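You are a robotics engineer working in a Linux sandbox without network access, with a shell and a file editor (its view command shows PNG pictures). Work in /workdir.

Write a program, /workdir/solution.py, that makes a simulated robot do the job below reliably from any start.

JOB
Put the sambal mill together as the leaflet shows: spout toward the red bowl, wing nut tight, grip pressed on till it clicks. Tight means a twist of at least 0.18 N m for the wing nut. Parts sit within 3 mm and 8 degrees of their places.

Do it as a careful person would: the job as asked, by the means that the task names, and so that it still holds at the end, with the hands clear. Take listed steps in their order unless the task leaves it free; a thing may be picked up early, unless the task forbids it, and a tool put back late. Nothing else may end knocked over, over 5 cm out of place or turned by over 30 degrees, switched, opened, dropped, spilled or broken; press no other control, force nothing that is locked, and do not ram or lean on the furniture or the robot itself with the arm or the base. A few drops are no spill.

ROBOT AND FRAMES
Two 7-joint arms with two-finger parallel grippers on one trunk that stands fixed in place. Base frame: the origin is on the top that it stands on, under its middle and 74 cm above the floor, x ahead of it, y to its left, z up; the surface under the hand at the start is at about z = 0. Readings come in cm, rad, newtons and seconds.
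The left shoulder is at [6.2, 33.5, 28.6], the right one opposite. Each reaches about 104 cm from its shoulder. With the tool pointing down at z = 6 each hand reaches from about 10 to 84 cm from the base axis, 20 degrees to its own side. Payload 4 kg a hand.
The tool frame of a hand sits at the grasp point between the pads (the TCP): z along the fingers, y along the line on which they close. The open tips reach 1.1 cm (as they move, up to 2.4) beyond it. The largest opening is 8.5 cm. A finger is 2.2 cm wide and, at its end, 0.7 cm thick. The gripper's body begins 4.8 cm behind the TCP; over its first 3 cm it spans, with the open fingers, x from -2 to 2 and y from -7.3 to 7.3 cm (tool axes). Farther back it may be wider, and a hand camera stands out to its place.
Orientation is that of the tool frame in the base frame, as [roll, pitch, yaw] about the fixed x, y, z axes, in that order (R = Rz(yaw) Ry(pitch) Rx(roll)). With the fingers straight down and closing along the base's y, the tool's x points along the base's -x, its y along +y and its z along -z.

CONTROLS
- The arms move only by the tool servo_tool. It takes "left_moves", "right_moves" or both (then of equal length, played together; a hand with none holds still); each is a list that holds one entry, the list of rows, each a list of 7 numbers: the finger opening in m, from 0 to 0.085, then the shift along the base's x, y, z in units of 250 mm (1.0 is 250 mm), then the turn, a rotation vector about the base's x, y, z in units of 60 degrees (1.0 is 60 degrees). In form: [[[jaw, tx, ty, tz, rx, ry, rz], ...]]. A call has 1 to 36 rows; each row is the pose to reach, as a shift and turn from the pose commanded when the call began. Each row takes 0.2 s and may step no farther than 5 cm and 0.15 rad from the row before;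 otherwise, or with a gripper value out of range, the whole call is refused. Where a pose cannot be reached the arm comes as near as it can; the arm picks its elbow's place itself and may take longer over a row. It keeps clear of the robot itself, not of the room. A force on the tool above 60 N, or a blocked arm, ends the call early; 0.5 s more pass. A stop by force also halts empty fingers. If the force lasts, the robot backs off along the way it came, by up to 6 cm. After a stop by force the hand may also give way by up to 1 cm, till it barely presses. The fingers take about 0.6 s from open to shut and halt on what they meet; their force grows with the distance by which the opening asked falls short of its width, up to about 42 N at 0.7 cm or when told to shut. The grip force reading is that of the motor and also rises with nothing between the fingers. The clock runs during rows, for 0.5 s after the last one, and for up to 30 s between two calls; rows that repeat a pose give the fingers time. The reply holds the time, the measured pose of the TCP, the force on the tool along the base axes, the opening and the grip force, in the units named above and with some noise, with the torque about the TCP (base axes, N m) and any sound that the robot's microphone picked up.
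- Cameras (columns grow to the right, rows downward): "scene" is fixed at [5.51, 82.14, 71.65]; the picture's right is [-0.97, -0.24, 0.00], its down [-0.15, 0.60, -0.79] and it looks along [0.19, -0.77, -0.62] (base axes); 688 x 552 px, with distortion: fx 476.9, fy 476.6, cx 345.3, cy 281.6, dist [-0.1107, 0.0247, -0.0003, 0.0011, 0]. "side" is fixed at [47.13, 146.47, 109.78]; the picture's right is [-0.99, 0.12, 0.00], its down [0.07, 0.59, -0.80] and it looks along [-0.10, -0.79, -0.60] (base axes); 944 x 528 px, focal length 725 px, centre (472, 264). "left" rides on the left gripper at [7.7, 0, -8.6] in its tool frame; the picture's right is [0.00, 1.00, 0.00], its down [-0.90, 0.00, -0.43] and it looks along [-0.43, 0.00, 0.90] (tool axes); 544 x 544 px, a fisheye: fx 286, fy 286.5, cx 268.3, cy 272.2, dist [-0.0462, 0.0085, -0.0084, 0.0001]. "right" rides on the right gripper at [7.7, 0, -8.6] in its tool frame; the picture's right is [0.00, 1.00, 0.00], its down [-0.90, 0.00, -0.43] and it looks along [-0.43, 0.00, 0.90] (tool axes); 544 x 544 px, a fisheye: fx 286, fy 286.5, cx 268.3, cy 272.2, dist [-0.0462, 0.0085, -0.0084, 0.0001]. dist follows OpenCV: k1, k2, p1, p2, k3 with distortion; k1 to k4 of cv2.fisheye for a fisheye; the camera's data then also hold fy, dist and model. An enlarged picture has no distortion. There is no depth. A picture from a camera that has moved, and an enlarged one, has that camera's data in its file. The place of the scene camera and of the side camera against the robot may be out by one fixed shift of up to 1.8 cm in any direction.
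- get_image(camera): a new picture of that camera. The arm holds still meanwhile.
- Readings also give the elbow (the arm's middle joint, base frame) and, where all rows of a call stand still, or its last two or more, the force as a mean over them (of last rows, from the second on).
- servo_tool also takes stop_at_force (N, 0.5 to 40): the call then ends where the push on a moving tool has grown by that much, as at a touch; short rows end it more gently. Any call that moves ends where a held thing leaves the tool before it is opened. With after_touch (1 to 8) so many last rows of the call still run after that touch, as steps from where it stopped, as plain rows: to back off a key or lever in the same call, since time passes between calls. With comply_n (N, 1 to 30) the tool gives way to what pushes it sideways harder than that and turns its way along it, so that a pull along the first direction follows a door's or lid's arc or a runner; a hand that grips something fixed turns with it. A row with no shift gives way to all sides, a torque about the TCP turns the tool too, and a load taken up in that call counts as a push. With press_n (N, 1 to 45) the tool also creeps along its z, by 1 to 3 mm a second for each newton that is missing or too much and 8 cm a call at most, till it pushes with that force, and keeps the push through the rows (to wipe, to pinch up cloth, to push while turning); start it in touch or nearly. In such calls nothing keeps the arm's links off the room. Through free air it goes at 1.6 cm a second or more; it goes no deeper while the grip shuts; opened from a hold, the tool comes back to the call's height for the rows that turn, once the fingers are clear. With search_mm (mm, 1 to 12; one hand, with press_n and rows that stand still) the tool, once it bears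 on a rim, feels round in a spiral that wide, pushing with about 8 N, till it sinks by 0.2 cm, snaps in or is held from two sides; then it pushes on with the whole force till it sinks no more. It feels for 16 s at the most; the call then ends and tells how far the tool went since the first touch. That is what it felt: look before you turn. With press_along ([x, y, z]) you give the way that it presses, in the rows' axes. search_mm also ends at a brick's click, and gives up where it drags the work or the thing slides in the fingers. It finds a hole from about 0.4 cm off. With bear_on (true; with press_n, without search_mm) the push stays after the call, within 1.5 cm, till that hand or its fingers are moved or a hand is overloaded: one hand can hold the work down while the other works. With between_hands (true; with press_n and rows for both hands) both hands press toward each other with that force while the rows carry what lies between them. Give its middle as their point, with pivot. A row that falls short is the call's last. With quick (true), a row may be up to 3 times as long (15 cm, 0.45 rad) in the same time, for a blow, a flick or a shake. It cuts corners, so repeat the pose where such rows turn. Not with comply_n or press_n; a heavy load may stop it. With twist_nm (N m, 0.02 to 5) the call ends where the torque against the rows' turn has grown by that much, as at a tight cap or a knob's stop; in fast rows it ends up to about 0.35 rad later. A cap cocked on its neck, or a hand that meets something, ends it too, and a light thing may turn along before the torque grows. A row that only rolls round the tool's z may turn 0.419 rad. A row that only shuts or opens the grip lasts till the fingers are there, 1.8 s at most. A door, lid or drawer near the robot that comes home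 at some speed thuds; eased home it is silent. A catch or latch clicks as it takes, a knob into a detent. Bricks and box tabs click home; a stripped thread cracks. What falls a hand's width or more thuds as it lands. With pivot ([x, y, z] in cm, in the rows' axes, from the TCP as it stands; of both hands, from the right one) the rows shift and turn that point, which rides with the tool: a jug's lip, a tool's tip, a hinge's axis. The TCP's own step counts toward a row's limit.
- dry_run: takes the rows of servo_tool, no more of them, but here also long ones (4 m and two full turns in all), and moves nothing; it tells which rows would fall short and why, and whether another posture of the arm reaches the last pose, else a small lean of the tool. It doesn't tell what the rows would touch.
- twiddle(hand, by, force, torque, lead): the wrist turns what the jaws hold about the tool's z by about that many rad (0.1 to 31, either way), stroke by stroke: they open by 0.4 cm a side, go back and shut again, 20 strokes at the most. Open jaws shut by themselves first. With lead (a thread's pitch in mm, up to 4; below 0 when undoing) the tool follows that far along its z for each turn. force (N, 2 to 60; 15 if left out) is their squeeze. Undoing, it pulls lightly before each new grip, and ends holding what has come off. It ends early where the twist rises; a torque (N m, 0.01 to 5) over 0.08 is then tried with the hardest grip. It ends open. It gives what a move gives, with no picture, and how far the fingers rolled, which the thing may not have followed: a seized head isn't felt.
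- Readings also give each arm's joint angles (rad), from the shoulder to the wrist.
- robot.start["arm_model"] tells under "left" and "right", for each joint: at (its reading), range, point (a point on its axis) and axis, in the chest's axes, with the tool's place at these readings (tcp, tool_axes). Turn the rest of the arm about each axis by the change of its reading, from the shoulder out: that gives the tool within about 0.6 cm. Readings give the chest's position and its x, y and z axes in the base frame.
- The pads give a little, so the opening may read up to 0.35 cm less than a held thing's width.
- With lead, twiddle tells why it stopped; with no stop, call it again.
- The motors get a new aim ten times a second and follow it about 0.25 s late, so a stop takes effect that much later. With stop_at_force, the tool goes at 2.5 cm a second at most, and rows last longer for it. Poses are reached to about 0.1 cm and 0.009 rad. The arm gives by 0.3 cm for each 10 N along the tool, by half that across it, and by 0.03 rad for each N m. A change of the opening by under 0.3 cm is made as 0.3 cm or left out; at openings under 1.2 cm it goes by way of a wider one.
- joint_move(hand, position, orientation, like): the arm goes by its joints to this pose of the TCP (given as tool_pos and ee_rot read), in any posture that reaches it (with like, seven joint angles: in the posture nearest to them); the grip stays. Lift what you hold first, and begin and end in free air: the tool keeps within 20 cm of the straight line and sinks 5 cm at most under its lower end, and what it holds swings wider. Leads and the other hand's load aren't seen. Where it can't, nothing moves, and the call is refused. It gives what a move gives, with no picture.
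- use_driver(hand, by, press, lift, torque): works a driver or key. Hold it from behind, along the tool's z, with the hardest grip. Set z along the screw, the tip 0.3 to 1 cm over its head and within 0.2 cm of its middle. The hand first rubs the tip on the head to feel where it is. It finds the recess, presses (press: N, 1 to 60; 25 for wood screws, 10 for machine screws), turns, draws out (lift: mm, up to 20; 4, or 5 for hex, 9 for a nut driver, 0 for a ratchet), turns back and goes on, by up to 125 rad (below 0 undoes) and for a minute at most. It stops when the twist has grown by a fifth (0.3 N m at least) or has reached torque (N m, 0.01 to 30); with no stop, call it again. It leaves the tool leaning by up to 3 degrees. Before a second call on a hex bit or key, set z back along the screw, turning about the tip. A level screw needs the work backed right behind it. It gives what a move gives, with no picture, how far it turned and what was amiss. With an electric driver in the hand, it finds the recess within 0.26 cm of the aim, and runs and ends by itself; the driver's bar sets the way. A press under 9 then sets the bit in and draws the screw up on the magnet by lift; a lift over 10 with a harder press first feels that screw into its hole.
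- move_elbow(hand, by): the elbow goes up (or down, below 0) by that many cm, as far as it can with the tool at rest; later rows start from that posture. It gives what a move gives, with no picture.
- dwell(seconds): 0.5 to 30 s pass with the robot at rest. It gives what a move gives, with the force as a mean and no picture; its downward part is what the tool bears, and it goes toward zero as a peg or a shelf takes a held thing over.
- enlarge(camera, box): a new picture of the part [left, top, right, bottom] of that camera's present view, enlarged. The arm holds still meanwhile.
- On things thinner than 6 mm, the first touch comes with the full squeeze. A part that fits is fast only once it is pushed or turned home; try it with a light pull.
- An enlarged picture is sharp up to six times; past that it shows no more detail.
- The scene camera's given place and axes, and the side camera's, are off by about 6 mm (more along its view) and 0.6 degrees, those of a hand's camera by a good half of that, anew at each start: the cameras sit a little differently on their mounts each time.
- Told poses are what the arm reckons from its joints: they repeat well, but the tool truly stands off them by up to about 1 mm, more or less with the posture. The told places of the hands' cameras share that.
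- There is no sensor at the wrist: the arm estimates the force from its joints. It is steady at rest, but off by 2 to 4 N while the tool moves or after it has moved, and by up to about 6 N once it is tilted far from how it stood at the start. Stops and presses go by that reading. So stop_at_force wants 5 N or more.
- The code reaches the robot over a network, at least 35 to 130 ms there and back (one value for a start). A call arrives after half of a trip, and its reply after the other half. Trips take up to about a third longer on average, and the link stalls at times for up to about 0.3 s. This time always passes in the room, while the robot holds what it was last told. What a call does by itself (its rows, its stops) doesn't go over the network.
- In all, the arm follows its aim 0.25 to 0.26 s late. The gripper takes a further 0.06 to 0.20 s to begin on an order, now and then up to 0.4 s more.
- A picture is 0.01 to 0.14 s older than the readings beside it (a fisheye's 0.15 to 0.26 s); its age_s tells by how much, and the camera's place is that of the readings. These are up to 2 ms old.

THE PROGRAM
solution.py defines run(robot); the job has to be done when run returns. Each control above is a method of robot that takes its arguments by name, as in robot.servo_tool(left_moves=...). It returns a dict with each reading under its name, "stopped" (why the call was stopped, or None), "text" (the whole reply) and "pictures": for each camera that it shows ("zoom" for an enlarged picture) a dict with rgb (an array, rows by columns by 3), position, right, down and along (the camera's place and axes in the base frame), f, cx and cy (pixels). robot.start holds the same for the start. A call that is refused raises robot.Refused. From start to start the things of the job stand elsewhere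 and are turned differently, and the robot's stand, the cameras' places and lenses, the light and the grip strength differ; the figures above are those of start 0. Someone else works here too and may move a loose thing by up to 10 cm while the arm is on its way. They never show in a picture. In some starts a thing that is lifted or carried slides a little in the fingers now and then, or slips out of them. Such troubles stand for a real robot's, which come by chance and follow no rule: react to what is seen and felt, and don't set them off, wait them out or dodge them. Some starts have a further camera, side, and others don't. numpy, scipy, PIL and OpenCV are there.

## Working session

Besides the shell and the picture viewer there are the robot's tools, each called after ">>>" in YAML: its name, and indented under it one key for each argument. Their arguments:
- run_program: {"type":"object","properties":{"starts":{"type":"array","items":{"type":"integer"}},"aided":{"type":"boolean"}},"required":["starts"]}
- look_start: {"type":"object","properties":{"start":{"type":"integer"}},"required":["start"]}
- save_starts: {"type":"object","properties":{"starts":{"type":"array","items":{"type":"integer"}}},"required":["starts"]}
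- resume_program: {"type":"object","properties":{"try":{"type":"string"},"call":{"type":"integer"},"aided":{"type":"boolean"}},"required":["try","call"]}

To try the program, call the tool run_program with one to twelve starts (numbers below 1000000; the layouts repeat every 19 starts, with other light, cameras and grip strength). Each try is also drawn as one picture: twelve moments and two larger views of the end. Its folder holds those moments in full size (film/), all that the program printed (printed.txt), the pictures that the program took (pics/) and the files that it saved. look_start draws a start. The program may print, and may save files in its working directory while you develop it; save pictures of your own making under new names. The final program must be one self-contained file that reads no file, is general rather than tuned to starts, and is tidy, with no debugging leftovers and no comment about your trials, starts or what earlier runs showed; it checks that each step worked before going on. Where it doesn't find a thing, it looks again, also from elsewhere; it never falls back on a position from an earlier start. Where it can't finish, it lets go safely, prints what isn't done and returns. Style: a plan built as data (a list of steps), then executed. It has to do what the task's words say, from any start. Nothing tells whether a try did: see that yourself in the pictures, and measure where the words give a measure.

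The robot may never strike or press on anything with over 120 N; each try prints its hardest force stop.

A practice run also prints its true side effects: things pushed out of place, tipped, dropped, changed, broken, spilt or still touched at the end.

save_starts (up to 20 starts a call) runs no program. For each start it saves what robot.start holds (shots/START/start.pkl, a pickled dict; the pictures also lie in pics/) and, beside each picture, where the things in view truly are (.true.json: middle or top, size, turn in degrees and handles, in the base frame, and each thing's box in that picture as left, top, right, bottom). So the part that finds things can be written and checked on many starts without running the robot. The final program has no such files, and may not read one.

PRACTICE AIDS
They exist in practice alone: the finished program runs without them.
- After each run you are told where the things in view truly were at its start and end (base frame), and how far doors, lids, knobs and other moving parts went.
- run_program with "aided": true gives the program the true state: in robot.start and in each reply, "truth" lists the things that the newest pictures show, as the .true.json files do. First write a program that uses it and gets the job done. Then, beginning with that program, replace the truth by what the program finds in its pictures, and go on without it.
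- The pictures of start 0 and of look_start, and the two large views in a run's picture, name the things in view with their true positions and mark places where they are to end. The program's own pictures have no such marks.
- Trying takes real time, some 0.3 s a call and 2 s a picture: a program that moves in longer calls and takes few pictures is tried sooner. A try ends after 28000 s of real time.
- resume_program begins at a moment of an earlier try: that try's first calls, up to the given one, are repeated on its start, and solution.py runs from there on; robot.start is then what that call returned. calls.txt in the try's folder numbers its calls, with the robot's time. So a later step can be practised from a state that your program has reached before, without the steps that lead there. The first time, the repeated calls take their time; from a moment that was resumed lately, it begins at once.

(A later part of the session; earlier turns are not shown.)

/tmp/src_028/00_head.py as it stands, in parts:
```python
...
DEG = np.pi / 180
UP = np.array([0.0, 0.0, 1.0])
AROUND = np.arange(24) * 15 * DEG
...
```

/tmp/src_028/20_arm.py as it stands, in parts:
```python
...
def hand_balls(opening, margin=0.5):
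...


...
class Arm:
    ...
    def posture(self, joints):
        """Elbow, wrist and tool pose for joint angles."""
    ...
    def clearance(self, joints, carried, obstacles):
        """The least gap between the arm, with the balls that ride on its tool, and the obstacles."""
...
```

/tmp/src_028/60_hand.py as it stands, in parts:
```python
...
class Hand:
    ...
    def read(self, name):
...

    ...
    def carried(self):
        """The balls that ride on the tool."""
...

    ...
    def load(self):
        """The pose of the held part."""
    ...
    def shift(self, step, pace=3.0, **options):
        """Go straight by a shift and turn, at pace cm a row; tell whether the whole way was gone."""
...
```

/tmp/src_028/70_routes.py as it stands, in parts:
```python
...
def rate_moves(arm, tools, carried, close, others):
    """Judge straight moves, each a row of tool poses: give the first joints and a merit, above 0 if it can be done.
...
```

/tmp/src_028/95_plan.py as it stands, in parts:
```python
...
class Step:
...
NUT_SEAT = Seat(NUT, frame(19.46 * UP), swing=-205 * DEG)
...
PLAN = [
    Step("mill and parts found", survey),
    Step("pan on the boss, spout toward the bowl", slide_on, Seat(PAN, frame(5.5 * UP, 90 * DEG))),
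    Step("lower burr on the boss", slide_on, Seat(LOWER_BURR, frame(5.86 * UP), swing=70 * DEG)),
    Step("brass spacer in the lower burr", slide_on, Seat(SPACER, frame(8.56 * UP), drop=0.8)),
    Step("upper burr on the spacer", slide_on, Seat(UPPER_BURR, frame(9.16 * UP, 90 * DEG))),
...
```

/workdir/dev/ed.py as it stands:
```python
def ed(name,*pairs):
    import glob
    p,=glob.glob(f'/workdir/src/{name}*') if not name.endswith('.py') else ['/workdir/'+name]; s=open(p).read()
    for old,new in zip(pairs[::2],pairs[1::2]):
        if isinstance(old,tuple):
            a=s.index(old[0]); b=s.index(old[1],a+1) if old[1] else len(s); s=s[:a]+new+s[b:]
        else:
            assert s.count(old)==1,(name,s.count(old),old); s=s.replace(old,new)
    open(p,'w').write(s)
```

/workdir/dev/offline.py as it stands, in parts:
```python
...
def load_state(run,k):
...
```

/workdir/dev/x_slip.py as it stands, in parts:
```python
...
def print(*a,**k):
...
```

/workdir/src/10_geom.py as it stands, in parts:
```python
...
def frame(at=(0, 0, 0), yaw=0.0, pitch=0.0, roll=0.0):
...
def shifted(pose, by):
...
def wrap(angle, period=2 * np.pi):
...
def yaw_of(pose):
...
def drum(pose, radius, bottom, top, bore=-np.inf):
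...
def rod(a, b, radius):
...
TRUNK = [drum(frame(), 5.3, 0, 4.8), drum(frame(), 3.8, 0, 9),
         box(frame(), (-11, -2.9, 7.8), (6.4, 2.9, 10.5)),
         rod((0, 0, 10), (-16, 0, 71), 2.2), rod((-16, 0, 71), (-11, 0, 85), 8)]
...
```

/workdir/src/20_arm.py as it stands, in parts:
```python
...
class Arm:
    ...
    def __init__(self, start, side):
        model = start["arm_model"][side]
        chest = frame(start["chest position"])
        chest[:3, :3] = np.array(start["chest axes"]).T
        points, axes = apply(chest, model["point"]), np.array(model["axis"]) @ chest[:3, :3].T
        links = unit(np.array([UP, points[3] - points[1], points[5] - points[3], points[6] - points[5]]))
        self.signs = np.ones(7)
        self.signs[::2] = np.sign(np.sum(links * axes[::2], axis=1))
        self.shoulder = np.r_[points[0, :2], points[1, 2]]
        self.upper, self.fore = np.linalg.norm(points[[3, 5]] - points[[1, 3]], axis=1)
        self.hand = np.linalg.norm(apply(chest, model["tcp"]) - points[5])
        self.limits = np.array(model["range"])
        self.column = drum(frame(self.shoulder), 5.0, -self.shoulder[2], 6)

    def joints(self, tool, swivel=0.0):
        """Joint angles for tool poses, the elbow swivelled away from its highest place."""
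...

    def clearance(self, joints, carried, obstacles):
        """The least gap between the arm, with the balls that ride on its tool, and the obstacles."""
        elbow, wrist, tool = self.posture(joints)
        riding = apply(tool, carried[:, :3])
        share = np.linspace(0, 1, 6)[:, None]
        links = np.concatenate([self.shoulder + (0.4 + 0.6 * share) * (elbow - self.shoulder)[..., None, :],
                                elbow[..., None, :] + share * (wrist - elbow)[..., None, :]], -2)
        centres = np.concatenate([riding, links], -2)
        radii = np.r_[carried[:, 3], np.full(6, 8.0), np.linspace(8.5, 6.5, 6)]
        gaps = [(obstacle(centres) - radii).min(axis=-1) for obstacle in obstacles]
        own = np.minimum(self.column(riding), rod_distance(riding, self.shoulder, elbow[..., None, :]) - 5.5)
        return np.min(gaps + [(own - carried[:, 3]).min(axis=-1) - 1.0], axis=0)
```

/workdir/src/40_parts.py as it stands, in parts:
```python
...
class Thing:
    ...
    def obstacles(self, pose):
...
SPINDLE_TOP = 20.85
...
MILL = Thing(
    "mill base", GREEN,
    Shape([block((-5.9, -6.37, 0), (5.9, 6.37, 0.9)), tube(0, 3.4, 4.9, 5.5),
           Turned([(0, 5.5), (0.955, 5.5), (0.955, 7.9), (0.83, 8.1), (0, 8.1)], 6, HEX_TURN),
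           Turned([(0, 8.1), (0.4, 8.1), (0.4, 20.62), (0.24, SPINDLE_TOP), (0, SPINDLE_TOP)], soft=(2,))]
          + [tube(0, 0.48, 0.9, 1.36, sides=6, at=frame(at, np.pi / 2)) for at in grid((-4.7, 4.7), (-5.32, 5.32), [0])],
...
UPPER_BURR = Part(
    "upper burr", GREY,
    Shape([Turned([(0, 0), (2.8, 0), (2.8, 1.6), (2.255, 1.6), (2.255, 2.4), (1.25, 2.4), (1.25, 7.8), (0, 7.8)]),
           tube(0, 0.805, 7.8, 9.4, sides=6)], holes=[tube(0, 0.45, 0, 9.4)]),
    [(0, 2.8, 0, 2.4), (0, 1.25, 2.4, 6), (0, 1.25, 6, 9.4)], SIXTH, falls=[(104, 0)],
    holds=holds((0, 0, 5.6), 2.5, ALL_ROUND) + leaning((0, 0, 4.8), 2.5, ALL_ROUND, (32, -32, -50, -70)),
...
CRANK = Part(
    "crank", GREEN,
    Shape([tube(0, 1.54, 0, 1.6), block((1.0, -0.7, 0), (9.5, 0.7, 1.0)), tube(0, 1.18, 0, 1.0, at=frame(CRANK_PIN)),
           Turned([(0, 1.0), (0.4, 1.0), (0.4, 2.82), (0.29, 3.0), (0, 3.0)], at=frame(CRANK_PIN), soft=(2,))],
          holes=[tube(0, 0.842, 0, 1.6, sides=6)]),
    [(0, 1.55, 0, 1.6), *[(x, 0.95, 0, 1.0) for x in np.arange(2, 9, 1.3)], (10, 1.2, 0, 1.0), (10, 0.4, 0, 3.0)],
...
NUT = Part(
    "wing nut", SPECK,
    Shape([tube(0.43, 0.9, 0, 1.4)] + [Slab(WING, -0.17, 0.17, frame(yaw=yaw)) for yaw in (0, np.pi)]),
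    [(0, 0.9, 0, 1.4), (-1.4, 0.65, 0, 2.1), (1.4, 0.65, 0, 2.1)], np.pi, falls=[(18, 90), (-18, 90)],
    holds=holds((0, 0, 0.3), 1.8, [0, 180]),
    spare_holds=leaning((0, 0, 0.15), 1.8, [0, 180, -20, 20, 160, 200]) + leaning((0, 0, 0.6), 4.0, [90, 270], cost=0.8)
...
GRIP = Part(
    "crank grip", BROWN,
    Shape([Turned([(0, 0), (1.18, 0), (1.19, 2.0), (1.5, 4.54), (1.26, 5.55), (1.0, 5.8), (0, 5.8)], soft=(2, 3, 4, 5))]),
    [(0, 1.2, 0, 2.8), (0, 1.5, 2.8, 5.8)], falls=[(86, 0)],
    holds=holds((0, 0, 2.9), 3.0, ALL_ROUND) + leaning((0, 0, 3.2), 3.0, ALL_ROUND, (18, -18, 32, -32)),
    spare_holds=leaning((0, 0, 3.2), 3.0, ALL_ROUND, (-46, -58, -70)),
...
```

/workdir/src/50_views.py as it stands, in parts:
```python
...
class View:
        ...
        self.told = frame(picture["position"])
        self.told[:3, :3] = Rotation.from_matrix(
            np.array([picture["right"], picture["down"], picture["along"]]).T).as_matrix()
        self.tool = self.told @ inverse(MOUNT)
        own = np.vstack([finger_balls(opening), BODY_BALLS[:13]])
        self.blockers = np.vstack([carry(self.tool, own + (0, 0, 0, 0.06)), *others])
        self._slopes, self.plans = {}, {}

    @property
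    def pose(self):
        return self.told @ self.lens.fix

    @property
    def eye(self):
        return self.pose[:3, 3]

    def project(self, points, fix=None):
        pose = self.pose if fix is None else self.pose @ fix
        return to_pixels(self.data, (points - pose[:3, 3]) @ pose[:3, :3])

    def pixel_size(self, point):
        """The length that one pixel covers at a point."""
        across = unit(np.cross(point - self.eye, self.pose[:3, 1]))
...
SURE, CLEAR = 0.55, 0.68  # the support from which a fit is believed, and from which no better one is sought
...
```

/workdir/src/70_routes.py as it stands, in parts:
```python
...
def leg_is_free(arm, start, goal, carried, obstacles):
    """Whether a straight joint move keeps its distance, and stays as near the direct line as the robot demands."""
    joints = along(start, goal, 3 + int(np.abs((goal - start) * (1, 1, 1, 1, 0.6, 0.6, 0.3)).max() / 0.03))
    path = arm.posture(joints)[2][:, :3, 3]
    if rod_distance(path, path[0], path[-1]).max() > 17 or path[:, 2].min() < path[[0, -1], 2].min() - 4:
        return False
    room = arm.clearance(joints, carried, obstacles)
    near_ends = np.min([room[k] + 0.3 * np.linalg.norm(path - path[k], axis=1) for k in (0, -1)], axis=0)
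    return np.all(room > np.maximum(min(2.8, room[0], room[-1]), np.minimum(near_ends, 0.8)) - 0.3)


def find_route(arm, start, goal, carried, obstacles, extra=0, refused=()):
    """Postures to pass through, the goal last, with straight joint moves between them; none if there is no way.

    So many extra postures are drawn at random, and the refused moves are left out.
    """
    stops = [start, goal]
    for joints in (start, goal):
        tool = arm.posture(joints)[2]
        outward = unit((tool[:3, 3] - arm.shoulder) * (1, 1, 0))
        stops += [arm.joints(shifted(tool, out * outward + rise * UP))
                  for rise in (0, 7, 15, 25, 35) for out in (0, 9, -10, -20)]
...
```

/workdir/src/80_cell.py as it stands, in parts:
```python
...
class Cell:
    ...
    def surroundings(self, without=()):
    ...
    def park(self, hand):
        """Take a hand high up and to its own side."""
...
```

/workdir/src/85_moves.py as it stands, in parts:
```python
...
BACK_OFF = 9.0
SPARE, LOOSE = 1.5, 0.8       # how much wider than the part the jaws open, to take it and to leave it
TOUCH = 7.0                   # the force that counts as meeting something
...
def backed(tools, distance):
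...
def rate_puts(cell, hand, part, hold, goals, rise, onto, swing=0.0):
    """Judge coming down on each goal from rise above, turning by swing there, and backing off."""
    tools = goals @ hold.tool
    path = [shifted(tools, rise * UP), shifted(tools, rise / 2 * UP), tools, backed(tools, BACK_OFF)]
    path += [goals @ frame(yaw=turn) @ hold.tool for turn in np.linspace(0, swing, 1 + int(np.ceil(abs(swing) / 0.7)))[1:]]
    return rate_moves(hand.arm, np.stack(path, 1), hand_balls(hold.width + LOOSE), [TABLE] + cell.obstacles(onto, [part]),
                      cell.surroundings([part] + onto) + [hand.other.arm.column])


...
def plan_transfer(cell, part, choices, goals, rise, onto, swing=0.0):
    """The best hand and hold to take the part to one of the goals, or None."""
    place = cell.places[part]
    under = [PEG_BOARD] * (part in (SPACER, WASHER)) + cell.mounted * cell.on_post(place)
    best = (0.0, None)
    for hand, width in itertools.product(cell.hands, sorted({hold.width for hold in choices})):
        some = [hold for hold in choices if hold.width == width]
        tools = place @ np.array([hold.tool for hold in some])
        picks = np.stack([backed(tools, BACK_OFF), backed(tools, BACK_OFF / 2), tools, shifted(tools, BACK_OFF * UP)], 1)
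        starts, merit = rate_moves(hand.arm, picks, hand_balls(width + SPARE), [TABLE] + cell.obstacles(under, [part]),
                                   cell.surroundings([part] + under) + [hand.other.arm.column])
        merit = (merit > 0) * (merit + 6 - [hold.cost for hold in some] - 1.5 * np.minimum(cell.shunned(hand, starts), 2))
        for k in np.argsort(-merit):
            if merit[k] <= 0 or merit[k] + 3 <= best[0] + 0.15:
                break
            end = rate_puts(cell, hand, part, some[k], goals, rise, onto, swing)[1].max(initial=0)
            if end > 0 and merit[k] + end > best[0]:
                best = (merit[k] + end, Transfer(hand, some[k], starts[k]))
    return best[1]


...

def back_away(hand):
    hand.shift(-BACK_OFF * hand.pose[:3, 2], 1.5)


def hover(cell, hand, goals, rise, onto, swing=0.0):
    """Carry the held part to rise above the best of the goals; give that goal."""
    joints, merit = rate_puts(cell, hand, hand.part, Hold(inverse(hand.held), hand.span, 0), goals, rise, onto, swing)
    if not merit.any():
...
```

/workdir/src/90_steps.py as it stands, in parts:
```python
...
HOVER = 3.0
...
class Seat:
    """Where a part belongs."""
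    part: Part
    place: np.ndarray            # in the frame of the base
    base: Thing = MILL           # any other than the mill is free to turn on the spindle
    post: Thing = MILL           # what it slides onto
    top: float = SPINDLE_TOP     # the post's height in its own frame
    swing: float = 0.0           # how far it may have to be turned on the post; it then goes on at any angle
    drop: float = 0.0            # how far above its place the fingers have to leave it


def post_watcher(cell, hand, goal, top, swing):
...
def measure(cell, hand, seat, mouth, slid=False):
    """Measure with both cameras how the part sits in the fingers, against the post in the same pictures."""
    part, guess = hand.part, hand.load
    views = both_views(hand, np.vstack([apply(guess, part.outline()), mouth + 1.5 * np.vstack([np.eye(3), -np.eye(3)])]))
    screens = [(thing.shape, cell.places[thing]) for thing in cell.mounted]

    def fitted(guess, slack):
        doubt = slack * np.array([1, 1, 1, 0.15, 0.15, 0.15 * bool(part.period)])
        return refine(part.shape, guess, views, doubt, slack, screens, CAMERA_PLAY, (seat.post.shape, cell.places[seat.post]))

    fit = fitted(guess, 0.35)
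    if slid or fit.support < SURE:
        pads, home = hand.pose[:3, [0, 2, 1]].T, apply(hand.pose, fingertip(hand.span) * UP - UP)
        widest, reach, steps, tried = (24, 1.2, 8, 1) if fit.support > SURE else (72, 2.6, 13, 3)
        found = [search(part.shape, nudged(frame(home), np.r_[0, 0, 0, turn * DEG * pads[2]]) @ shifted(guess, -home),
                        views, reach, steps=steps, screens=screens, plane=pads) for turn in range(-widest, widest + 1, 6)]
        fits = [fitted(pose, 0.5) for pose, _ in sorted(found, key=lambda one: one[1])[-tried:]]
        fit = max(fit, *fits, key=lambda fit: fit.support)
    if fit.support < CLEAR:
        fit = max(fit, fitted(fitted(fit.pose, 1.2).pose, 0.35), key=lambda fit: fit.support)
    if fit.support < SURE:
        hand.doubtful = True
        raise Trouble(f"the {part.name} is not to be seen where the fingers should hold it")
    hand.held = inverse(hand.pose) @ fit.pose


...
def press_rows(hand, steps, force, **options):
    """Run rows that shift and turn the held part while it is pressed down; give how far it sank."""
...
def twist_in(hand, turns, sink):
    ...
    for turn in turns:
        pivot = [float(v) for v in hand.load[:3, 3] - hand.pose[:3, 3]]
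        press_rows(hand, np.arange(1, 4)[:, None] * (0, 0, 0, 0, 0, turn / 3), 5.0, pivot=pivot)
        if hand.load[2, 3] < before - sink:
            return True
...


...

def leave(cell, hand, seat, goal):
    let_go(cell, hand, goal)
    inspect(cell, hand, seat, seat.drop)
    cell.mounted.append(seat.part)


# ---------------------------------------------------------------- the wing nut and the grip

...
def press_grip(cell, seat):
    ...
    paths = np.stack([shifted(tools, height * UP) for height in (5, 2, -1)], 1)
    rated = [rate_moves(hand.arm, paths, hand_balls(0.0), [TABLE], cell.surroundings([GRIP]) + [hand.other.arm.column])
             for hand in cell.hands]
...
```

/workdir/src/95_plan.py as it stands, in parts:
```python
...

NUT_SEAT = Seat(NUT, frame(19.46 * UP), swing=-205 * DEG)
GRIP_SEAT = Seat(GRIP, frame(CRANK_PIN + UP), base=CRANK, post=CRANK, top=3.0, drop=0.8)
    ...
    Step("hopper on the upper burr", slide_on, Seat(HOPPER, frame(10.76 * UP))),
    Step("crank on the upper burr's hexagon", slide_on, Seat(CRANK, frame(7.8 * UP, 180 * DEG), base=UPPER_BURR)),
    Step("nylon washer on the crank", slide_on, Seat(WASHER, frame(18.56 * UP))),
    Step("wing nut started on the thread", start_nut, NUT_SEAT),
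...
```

```bash
cd /workdir && cat dev/offline.py; cat dev/t_plan.py; sed -n 183,197p runs/030_start68/log.txt | cut -c1-110;  sed -n 235,245p runs/030_start68/log.txt | cut -c1-110; sed -n 312,335p runs/030_start69/log.txt | cut -c1-150; sed -n 372,385p runs/030_start69/log.txt | cut -c1-110
```

```text
import glob,json,sys
for f in sorted(glob.glob('/workdir/src/*.py')): exec(open(f).read())
exec(open('/workdir/dev/common.py').read())
class FakeRobot:
    class Refused(Exception): pass
    def __init__(s,n): s.start=pickle.load(open(f'/workdir/shots/{n}/start.pkl','rb'))
def truth_of(n):
    T={}
    for f in glob.glob(f'/workdir/shots/{n}/pics/*.true.json'):
        for t in json.load(open(f))['things']: T[t['name']]=t
    T.update(pickle.load(open(f'/workdir/surv/{n%19}.pkl','rb'))['truth'])
    return T
import base64,zlib
def load_state(run,k):
    st=pickle.loads(zlib.decompress(base64.b64decode(open(f'/workdir/runs/{run}/state_{k}.txt').read()))); n=int(run.split('start')[1])
    r=FakeRobot(n%19); r.start.update({k:v for k,v in st['start'].items() if k!='pictures'}); c=Cell(r); fill_from_truth(c,truth_of(n%19)); by={t.name:t for t in PARTS+TUBS+[MILL,BOWL,PEG_BOARD,LEAFLET]}
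    c.places={by[k]:v for k,v in st['places'].items()}; c.mounted=[by[k] for k in st['mounted']]
    def swing(h,j,tool=None):
        t=h.arm.posture(j)[2]; h.readings.update({f'{h.side}_joint angles':j,f'{h.side}_tool_pos':t[:3,3],f'{h.side}_ee_rot':Rotation.from_matrix(t[:3,:3]).as_euler('xyz')})
    Hand.swing=swing
    return c
def survey_set(n):
    d=pickle.load(open(f'/workdir/surv/{n}.pkl','rb')); c=Cell(FakeRobot(n)); views=[]
    for h,f in zip(c.hands,d['fix']): h.lens.fix=f
    for data,right,bl in d['views']:
        v=View(data,c.hands[int(right)].lens,8.5); v.blockers=bl; views.append(v)
    return c,views,d
exec(open('/workdir/dev/offline.py').read())
for n in map(int,sys.argv[1:]):
    cell=Cell(FakeRobot(n)); T=truth_of(n)
    fill_from_truth(cell,T); mill=cell.places[MILL]; out=[]; t=time.time()
    seats=[s.seat for s in PLAN if s.action in (slide_on,start_nut)]
    if len(seats)<9: seats+=[Seat(NUT,frame(19.46*UP),swing=-np.pi),Seat(GRIP,frame(CRANK_PIN+UP),CRANK,3.0)]
    for s in seats:
        p=s.part; post=cell.places[s.post]
        goals=np.array([cell.places[s.base]@s.place@frame((0,0,s.drop),yaw=a) for a in p.turns() ] if not s.swing else [cell.places[s.base]@s.place@frame(yaw=a) for a in AROUND])
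        if p in cell.places:
            tr=plan_transfer(cell,p,p.holds,goals,post[2,3]+s.top+3-goals[0][2,3],list(cell.mounted),s.swing); tag=''
            if not tr:
                tag='STAGE '; tr=plan_transfer(cell,p,[*p.holds,*p.spare_holds],free_spots(cell,p,cell.places[p][:3,3],[p.resting()]),5.0,[])
            out.append(f'{p.name.split()[0][:5]}:'+tag+(f'{tr.hand.side[0]}{np.arccos(min(1,-tr.hold.tool[2,2]))/DEG:.0f}'+(f'w{tr.hold.width}' if p in (PAN,CRANK,NUT) else '') if tr else 'NONE'))
        else: out.append(p.name[:7]+':?')
        cell.places[p]=goals[0]; cell.mounted.append(p)
    print(n,*out,f'({time.time()-t:.0f}s)',flush=True)
  REFUSED the left arm refused: it found no way there; nothing moved
[205 518s] l joint  [ 21.72 -15.1   20.46]  F [ 1.8  0.2 -0.2] Mz -0.06 w 3.99 
  REFUSED the left arm refused: it found no way there; nothing moved
[206 520s] l joint  [ 19.48 -18.82  22.27]  F [ 1.8  0.3 -0.2] Mz -0.05 w 3.99 
  REFUSED the left arm refused: it found no way there; nothing moved
[207 521s] l joint  [ 19.68 -19.    22.17]  F [1.4 0.7 0. ] Mz -0.02 w 3.99 
  REFUSED the left arm refused: it found no way there; nothing moved
[208 522s] l joint  [ 19.9  -19.02  22.04]  F [0.2 0.3 0.2] Mz -0.03 w 3.99 
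  REFUSED the left arm refused: it found no way there; nothing moved
[209 524s] l joint  [ 20.08 -19.03  22.08]  F [-0.4  0.8  0.3] Mz -0.07 w 3.99 
  REFUSED the left arm refused: it found no way there; nothing moved
[210 525s] l joint  [ 20.16 -19.11  21.97]  F [-0.2  0.6 -1. ] Mz -0.05 w 3.99 
  REFUSED the left arm refused: it found no way there; nothing moved
[211 526s] l joint  [ 20.22 -19.15  22.  ]  F [0.9 0.7 0.1] Mz -0.07 w 3.99 
  REFUSED the left arm refused: it found no way there; nothing moved
[230 571s] l servo  [ 10.82 -18.84  29.79]  F [1.5 0.6 0.1] Mz 0.08 w 3.99 
[231 575s] l joint  [ 13.33 -12.58  26.23]  F [-0.2  1.   0.2] Mz -0.03 w 3.99 
[232 583s] l joint  [ 12.62 -18.28  15.09]  F [0.3 1.1 0.3] Mz 0.0 w 3.99 
    fit sight upper burr [ 0.01 -0.02 -0.15] [0.  0.  0.2] sup 0.80
[235 587s] l servo {'stop_at_force': 9.0} [ 11.69 -19.86  12.08]  F [0.  1.3 0.7] Mz 0.03 w 3.99 
    fit sight upper burr [-0.03 -0.   -0.14] [ 0.   0.  -0.3] sup 0.77
[237 590s] l servo {'stop_at_force': 9.0} [ 10.82 -21.25   9.51]  F [-1.7  0.3  0.4] Mz 0.02 w 3.99 
    fit sight upper burr [ 0.02 -0.   -0.15] [0.  0.  2.7] sup 0.69
[239 592s] l servo {'stop_at_force': 9.0} [ 10.17 -22.38   7.39]  F [-0.8  0.7  0.4] Mz -0.03 w 3.99 
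    fit sight upper burr [-0.01  0.03 -0.14] [ 0.   0.  -3.1] sup 0.69
[241 594s] l servo  [ 10.11 -22.38   7.46]  F [-1.2 -1.   1.7] Mz -0.11 w 2.41 
[347 748s] l joint  [11.81 46.68 23.75]  F [-1.3 -0.2 -1.1] Mz 0.01 w 3.28 
[350 752s] r joint  [ 35.   -46.51  42.59]  F [-0.5  1.5 -2.1] Mz 0.15 w 8.5 
[351 760s] l joint  [19.39 41.17 23.77]  F [-2.1 -0.3 -0.9] Mz -0.03 w 3.28 
 IDENT wing nut [15. 44.] 56 | wing82 wing45 wing42 wing57 wing65 | wing nut err 0.09,1 6s
[354 770s] l joint  [35.04 46.56 42.58]  F [-2.1 -0.6 -0.7] Mz 0.25 w 3.28 
[355 772s] r servo  [ 35.   -46.5   42.59]  F [-0.4  1.5 -2.2] Mz 0.15 w 3.31 
[356 776s] r joint  [47.32 -9.75 41.7 ]  F [ 1.6  0.  -1.6] Mz 0.04 w 3.31 
  REFUSED the right arm refused: it found no way there; nothing moved
[357 779s] r joint  [38.62 18.22 50.58]  F [-0.6 -0.1  0.8] Mz -0.04 w 3.31 
  REFUSED the right arm refused: it found no way there; nothing moved
[358 781s] r joint  [25.81 28.05 52.1 ]  F [0.8 0.  1.6] Mz 0.13 w 3.31 
  REFUSED the right arm refused: it found no way there; nothing moved
[359 786s] r joint  [28.33 20.75 32.43]  F [0.3 1.1 0.4] Mz 0.18 w 3.31 
  REFUSED the right arm refused: it found no way there; nothing moved
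[360 788s] r joint  [28.54 20.98 32.25]  F [-0.1 -0.5 -0.5] Mz 0.11 w 3.31 
  REFUSED the right arm refused: it found no way there; nothing moved
[361 790s] r joint  [31.43 39.67 29.08]  F [-2.4  0.8 -0.8] Mz 0.03 w 3.31 
  REFUSED the right arm refused: it found no way there; nothing moved
[362 794s] r joint  [37.77 22.27 18.99]  F [-1.4  2.4  0.2] Mz 0.11 w 3.31 
  REFUSED the right arm refused: it found no way there; nothing moved
[363 796s] r joint  [40.15 27.28 11.65]  F [-1.  -0.3 -0.4] Mz 0.14 w 3.31 
  REFUSED the right arm refused: it found no way there; nothing moved
[364 798s] r joint  [40.18 27.05 12.01]  F [-0.9  0.8 -2.1] Mz 0.09 w 3.31 
  REFUSED the right arm refused: it found no way there; nothing moved
[382 841s] r joint  [ 34.91 -46.56  42.57]  F [ 0.2  2.9 -1.2] Mz 0.22 w 3.31 
[383 842s] l servo  [35.02 46.56 42.57]  F [-2.2 -0.5 -0.7] Mz 0.24 w 3.28 
[384 851s] l joint  [17.07 48.73 10.48]  F [-1.6  2.  -1.7] Mz 0.23 w 3.28 
    fit sight wing nut [ 0.02  0.05 -0.07] [0.  0.  0.2] sup 0.85
[387 854s] l servo {'stop_at_force': 9.0} [16.45 47.05  7.47]  F [-2.   2.  -0.2] Mz 0.25 w 3.28 
    fit sight wing nut [ 0.05  0.02 -0.06] [ 0.   0.  -0.3] sup 0.90
[389 857s] l servo {'stop_at_force': 9.0} [15.98 45.55  4.88]  F [-1.8  1.1 -0.6] Mz 0.2 w 3.28 
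    fit sight wing nut [-0.03 -0.   -0.07] [ 0.   0.  -0.9] sup 0.81
[391 859s] l servo {'stop_at_force': 9.0} [15.57 44.29  2.82]  F [-1.1  1.1 -0.9] Mz 0.15 w 3.28 
    fit sight wing nut [-0.    0.06 -0.08] [ 0.   0.  -0.2] sup 0.85
[393 860s] l servo  [15.56 44.27  2.8 ]  F [-1.2  1.3 -1.4] Mz 0.13 w 1.72 
[394 862s] l servo  [15.57 44.29  4.82] z=2.02 F [-1.9  1.3 -1.4] Mz 0.27 w 1.72 
[395 863s] l servo  [15.6  44.29 11.85] z=9.05 F [-1.9  2.6 -2. ] Mz 0.22 w 1.72 
  REFUSED the left arm refused: it found no way there; nothing moved
```

```bash
cd /workdir && cat > /tmp/t1.py <<'E'
exec(open('/workdir/dev/offline.py').read())
def report(c,part,seat):
    turns = AROUND if seat.swing else seat.part.turns()
    goals = np.array([c.places[seat.base] @ seat.place @ frame(seat.drop * UP, turn) for turn in turns])
    rise=c.places[seat.post][2,3]+seat.top+HOVER-goals[0,2,3]
    for k in range(4):
        t=plan_transfer(c,part,part.holds,goals,rise,c.mounted,seat.swing)
        if not t: print('none'); return
        h=t.hand; c.park(h.other)
        cl=[round(float(h.arm.clearance(t.start,hand_balls(t.hold.width+SPARE),[o])),1) for o in h.other.arm.obstacles(h.other.joints)]
        e,w,tool=h.arm.posture(t.start)
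        print(h.side,t.start.round(2),'tool',tool[:3,3].round(1),'wrist',w.round(1),'elbow',e.round(1),cl,'trunk',[round(float(h.arm.clearance(t.start,hand_balls(t.hold.width+SPARE),[o])),1) for o in TRUNK], 'other elbow',h.other.arm.posture(h.other.joints)[0].round(0))
        c.failed+=[(h,t.start)]*2
c=load_state('030_start68',3); report(c,UPPER_BURR,PLAN[4].seat)
c=load_state('030_start69',7); c.places[NUT]=frame((15.57,44.29,0),0.0)
import re
for yaw in (0,45,90,135):
    c.failed=[]; c.places[NUT]=frame((15.57,44.29,0),yaw*DEG); print(yaw); report(c,NUT,NUT_SEAT)
E
python /tmp/t1.py
```

```text
left [ 1.5   0.71 -0.    1.28  0.    1.16  2.7 ] tool [  9.8 -23.   17. ] wrist [  9.8 -23.   48. ] elbow [ 7.9  5.7 60.6] [0.7, -2.8, 12.1, 21.9, 20.4] trunk [21.1, 19.4, 18.1, 9.9, 10.2] other elbow [  7. -33.  71.]
left [ 1.5   0.71  0.    1.28  0.    1.16 -2.01] tool [  9.8 -23.   17. ] wrist [  9.8 -23.   48. ] elbow [ 7.9  5.7 60.6] [0.5, -2.8, 12.1, 21.9, 20.4] trunk [19.5, 19.0, 17.6, 9.9, 10.2] other elbow [  7. -33.  71.]
left [ 1.12  0.58  0.    1.78 -0.82  0.76 -1.29] tool [ 13.8 -19.2  15.1] wrist [25.5 -7.7 41.3] elbow [16.  12.2 63.7] [8.4, 8.2, 21.9, 21.9, 21.9] trunk [17.4, 16.3, 13.7, 16.1, 18.3] other elbow [  7. -33.  71.]
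left [ 1.59  0.56  0.56  1.95 -1.24  0.79  1.94] tool [ 12.6 -18.3  15.1] wrist [21.  -4.2 41.3] elbow [ 5.7 10.8 64.3] [6.7, 4.7, 20.2, 20.2, 20.2] trunk [16.3, 14.9, 12.6, 11.4, 8.6] other elbow [  7. -33.  71.]
0
none
45
none
90
none
135
none
```

```bash
cd /workdir && rm -rf /tmp/src_030 && cp -r src /tmp/src_030 && cat > /tmp/e.py <<'E'
exec(open('/workdir/dev/ed.py').read())
ed('20',
"""        self.column = drum(frame(self.shoulder), 5.0, -self.shoulder[2], 6)
""","""        self.column = drum(frame(self.shoulder), 5.0, -self.shoulder[2], 6)
        self.waiting = [self.column, rod(self.shoulder, self.shoulder + self.upper * UP, 7)]
""",
'''    def clearance(self, joints, carried, obstacles):
        """The least gap between the arm, with the balls that ride on its tool, and the obstacles."""
''','''    def gaps(self, joints, carried, obstacles):
        """The gap between the arm, with the balls that ride on its tool, and each obstacle; last, that to itself."""
''',
"        return np.min(gaps + [(own - carried[:, 3]).min(axis=-1) - 1.0], axis=0)\n",
"""        return np.array(gaps + [(own - carried[:, 3]).min(axis=-1) - 1.0])

    def clearance(self, joints, carried, obstacles):
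        return self.gaps(joints, carried, obstacles).min(axis=0)
""")
ed('70',
("    room = arm.clearance(joints, carried, obstacles)\n    near_ends","\n\ndef find_route"),
"""    gaps = arm.gaps(joints, carried, obstacles)
    near_ends = np.min([gaps[:, [k]] + 0.3 * np.linalg.norm(path - path[k], axis=1) for k in (0, -1)], axis=0)
    return np.all(gaps > np.maximum(min(2.8, gaps[:, [0, -1]].min()), np.minimum(near_ends, 0.8)) - 0.3)
""")
ed('85',
('    """Judge coming down on each goal','    return rate_moves(hand.arm, np.stack(path'),
'''    """Judge coming down on each goal from rise above, turning there by up to swing, and backing off."""
    path = [shifted(goals @ hold.tool, height * UP) for height in (rise, rise / 2)]
    path += [backed(goals @ frame(yaw=turn) @ hold.tool, back)
             for turn in np.linspace(0, swing, 1 + int(np.ceil(abs(swing) / 0.7))) for back in (0, BACK_OFF)]
''',
"cell.surroundings([part] + onto) + [hand.other.arm.column])","cell.surroundings([part] + onto) + hand.other.arm.waiting)",
"cell.surroundings([part] + under) + [hand.other.arm.column])","cell.surroundings([part] + under) + hand.other.arm.waiting)",
"""def back_away(hand):
    hand.shift(-BACK_OFF * hand.pose[:3, 2], 1.5)
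""",'''def back_away(hand):
    """Draw the fingers back; where the arm cannot go that way, raise them instead."""
    start = hand.pose
    hand.shift(-BACK_OFF * start[:3, 2], 1.5)
    if np.linalg.norm(hand.pose[:3, 3] - start[:3, 3]) < BACK_OFF - 2:
        hand.shift(max(SPINDLE_TOP + 6 - hand.pose[2, 3], 3) * UP, 0.5, stop_at_force=TOUCH + 5)
''')
ed('90',
"cell.surroundings([GRIP]) + [hand.other.arm.column])","cell.surroundings([GRIP]) + hand.other.arm.waiting)",
"""        fit = max(fit, fitted(fitted(fit.pose, 1.2).pose, 0.35), key=lambda fit: fit.support)
""","""        farther = fitted(fitted(fit.pose, 1.2).pose, 0.35)
        fit = farther if farther.support > fit.support + 0.15 or fit.support < SURE else fit
""",
"""    drop: float = 0.0            # how far above its place the fingers have to leave it
""","""    drop: float = 0.0            # how far above its place the fingers have to leave it
    heading: float = None        # the way that it is to point in the mill's frame, if it turns with its base
""",
"""def leave(cell, hand, seat, goal):
    let_go""",'''def leave(cell, hand, seat, goal):
    """Let go of a seated part, and check it."""
    if seat.heading is not None:
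        turn = wrap(yaw_of(cell.places[MILL]) + seat.heading - yaw_of(hand.load))
        hand.shift((0, 0, 0, 0, 0, turn), pivot=hand.pivot)
        cell.places[seat.base], goal = cell.places[seat.base] @ frame(yaw=turn), goal @ frame(yaw=turn)
    let_go''',
"""        pivot = [float(v) for v in hand.load[:3, 3] - hand.pose[:3, 3]]
        press_rows(hand, np.arange(1, 4)[:, None] * (0, 0, 0, 0, 0, turn / 3), 5.0, pivot=pivot)
""","""        press_rows(hand, np.arange(1, 4)[:, None] * (0, 0, 0, 0, 0, turn / 3), 5.0, pivot=hand.pivot)
""")
ed('60',
"""    @property
    def gripping(self):""",'''    @property
    def pivot(self):
        """From the TCP to the foot of the held part's axis."""
        return [float(v) for v in self.load[:3, 3] - self.pose[:3, 3]]

    @property
    def gripping(self):''')
ed('95',
"""    Step("crank on the upper burr's hexagon", slide_on, Seat(CRANK, frame(7.8 * UP, 180 * DEG), base=UPPER_BURR)),
""","""    Step("crank on the upper burr's hexagon", slide_on, CRANK_SEAT),
""",
"NUT_SEAT = ","CRANK_SEAT = Seat(CRANK, frame(7.8 * UP, 180 * DEG), base=UPPER_BURR, heading=-88 * DEG)\nNUT_SEAT = ")
E
python /tmp/e.py && grep -n "SURE\b.*=\|CLEAR.*=" src/*.py; (python dev/t_plan.py 0 1 2 3 4 5 6 7 8 9 > /tmp/p1.txt & python dev/t_plan.py 10 11 12 13 14 15 16 17 18 > /tmp/p2.txt; wait); cat /tmp/p1.txt /tmp/p2.txt
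```

```text
src/50_views.py:163:SURE, CLEAR = 0.55, 0.68  # the support from which a fit is believed, and from which no better one is sought
0 spout:r19w0.4 lower:l39 brass:l39 upper:l0 hoppe:l30 crank:l0w1.6 nylon:l0 wing:STAGE l32w1.8 crank:r0 (9s)
1 spout:l19w0.4 lower:l39 brass:l39 upper:l32 hoppe:l30 crank:l18w1.6 nylon:l0 wing:STAGE l46w1.8 crank:l18 (6s)
2 spout:l19w0.4 lower:l39 brass:l39 upper:l32 hoppe:l30 crank:r0w1.6 nylon:l0 wing:r0w1.8 crank:r18 (7s)
3 spout:r19w0.4 lower:r39 brass:l39 upper:r32 hoppe:l30 crank:r18w1.6 nylon:l0 wing:r0w1.8 crank:r32 (9s)
4 spout:l19w0.4 lower:r39 brass:l39 upper:r0 hoppe:l30 crank:l0w1.6 nylon:l0 wing:l0w1.8 crank:l18 (7s)
5 spout:l19w0.4 lower:r39 brass:l39 upper:l0 hoppe:l30 crank:l0w1.6 nylon:STAGE l32 wing:r0w1.8 crank:r32 (9s)
6 spout:r19w0.4 lower:l39 brass:l39 upper:l0 hoppe:l30 crank:STAGE l18w0.8 nylon:l0 wing:STAGE l32w1.8 crank:r0 (10s)
7 spout:l19w0.4 lower:l39 brass:l39 upper:r0 hoppe:l30 crank:l0w1.6 nylon:r0 wing:l0w1.8 crank:l18 (6s)
8 spout:l19w0.4 lower:l39 brass:r39 upper:r0 hoppe:l30 crank:l0w1.6 nylon:l0 wing:STAGE l32w1.8 crank:r0 (9s)
9 spout:l19w0.4 lower:STAGE l0 brass:r39 upper:l32 hoppe:l30 crank:r0w1.6 nylon:r0 wing:STAGE l18w1.8 crank:l0 (13s)
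10 spout:l19w0.4 lower:l39 brass:l39 upper:l0 hoppe:l30 crank:l0w1.6 nylon:l0 wing:STAGE r18w1.8 crank:r0 (11s)
11 spout:r19w0.4 lower:STAGE l0 brass:l39 upper:l32 hoppe:r30 crank:r32w1.6 nylon:l0 wing:r0w1.8 crank:r18 (14s)
12 spout:l19w0.4 lower:r39 brass:l39 upper:l0 hoppe:l30 crank:STAGE l18w2.9 nylon:l0 wing:STAGE r32w1.8 crank:r32 (11s)
13 spout:l19w0.4 lower:r39 brass:l39 upper:l0 hoppe:r30 crank:l0w1.6 nylon:l0 wing:STAGE r18w4.0 crank:r0 (8s)
14 spout:r19w0.4 lower:r39 brass:l39 upper:r0 hoppe:l30 crank:l0w1.6 nylon:l0 wing:l0w1.8 crank:l0 (9s)
15 spout:r19w0.4 lower:r39 brass:l39 upper:l0 hoppe:l30 crank:STAGE l32w0.8 nylon:l0 wing:STAGE r46w1.8 crank:l18 (12s)
16 spout:l19w0.4 lower:l39 brass:l39 upper:l0 hoppe:l30 crank:STAGE r46w1.6 nylon:STAGE l18 wing:STAGE r18w1.8 crank:r0 (14s)
17 spout:l19w0.4 lower:r39 brass:l39 upper:l0 hoppe:l30 crank:l18w1.6 nylon:l0 wing:STAGE l46w1.8 crank:r0 (8s)
18 spout:l19w0.4 lower:l39 brass:l39 upper:r0 hoppe:l30 crank:l18w1.6 nylon:r0 wing:STAGE l18w1.8 crank:l0 (7s)
```

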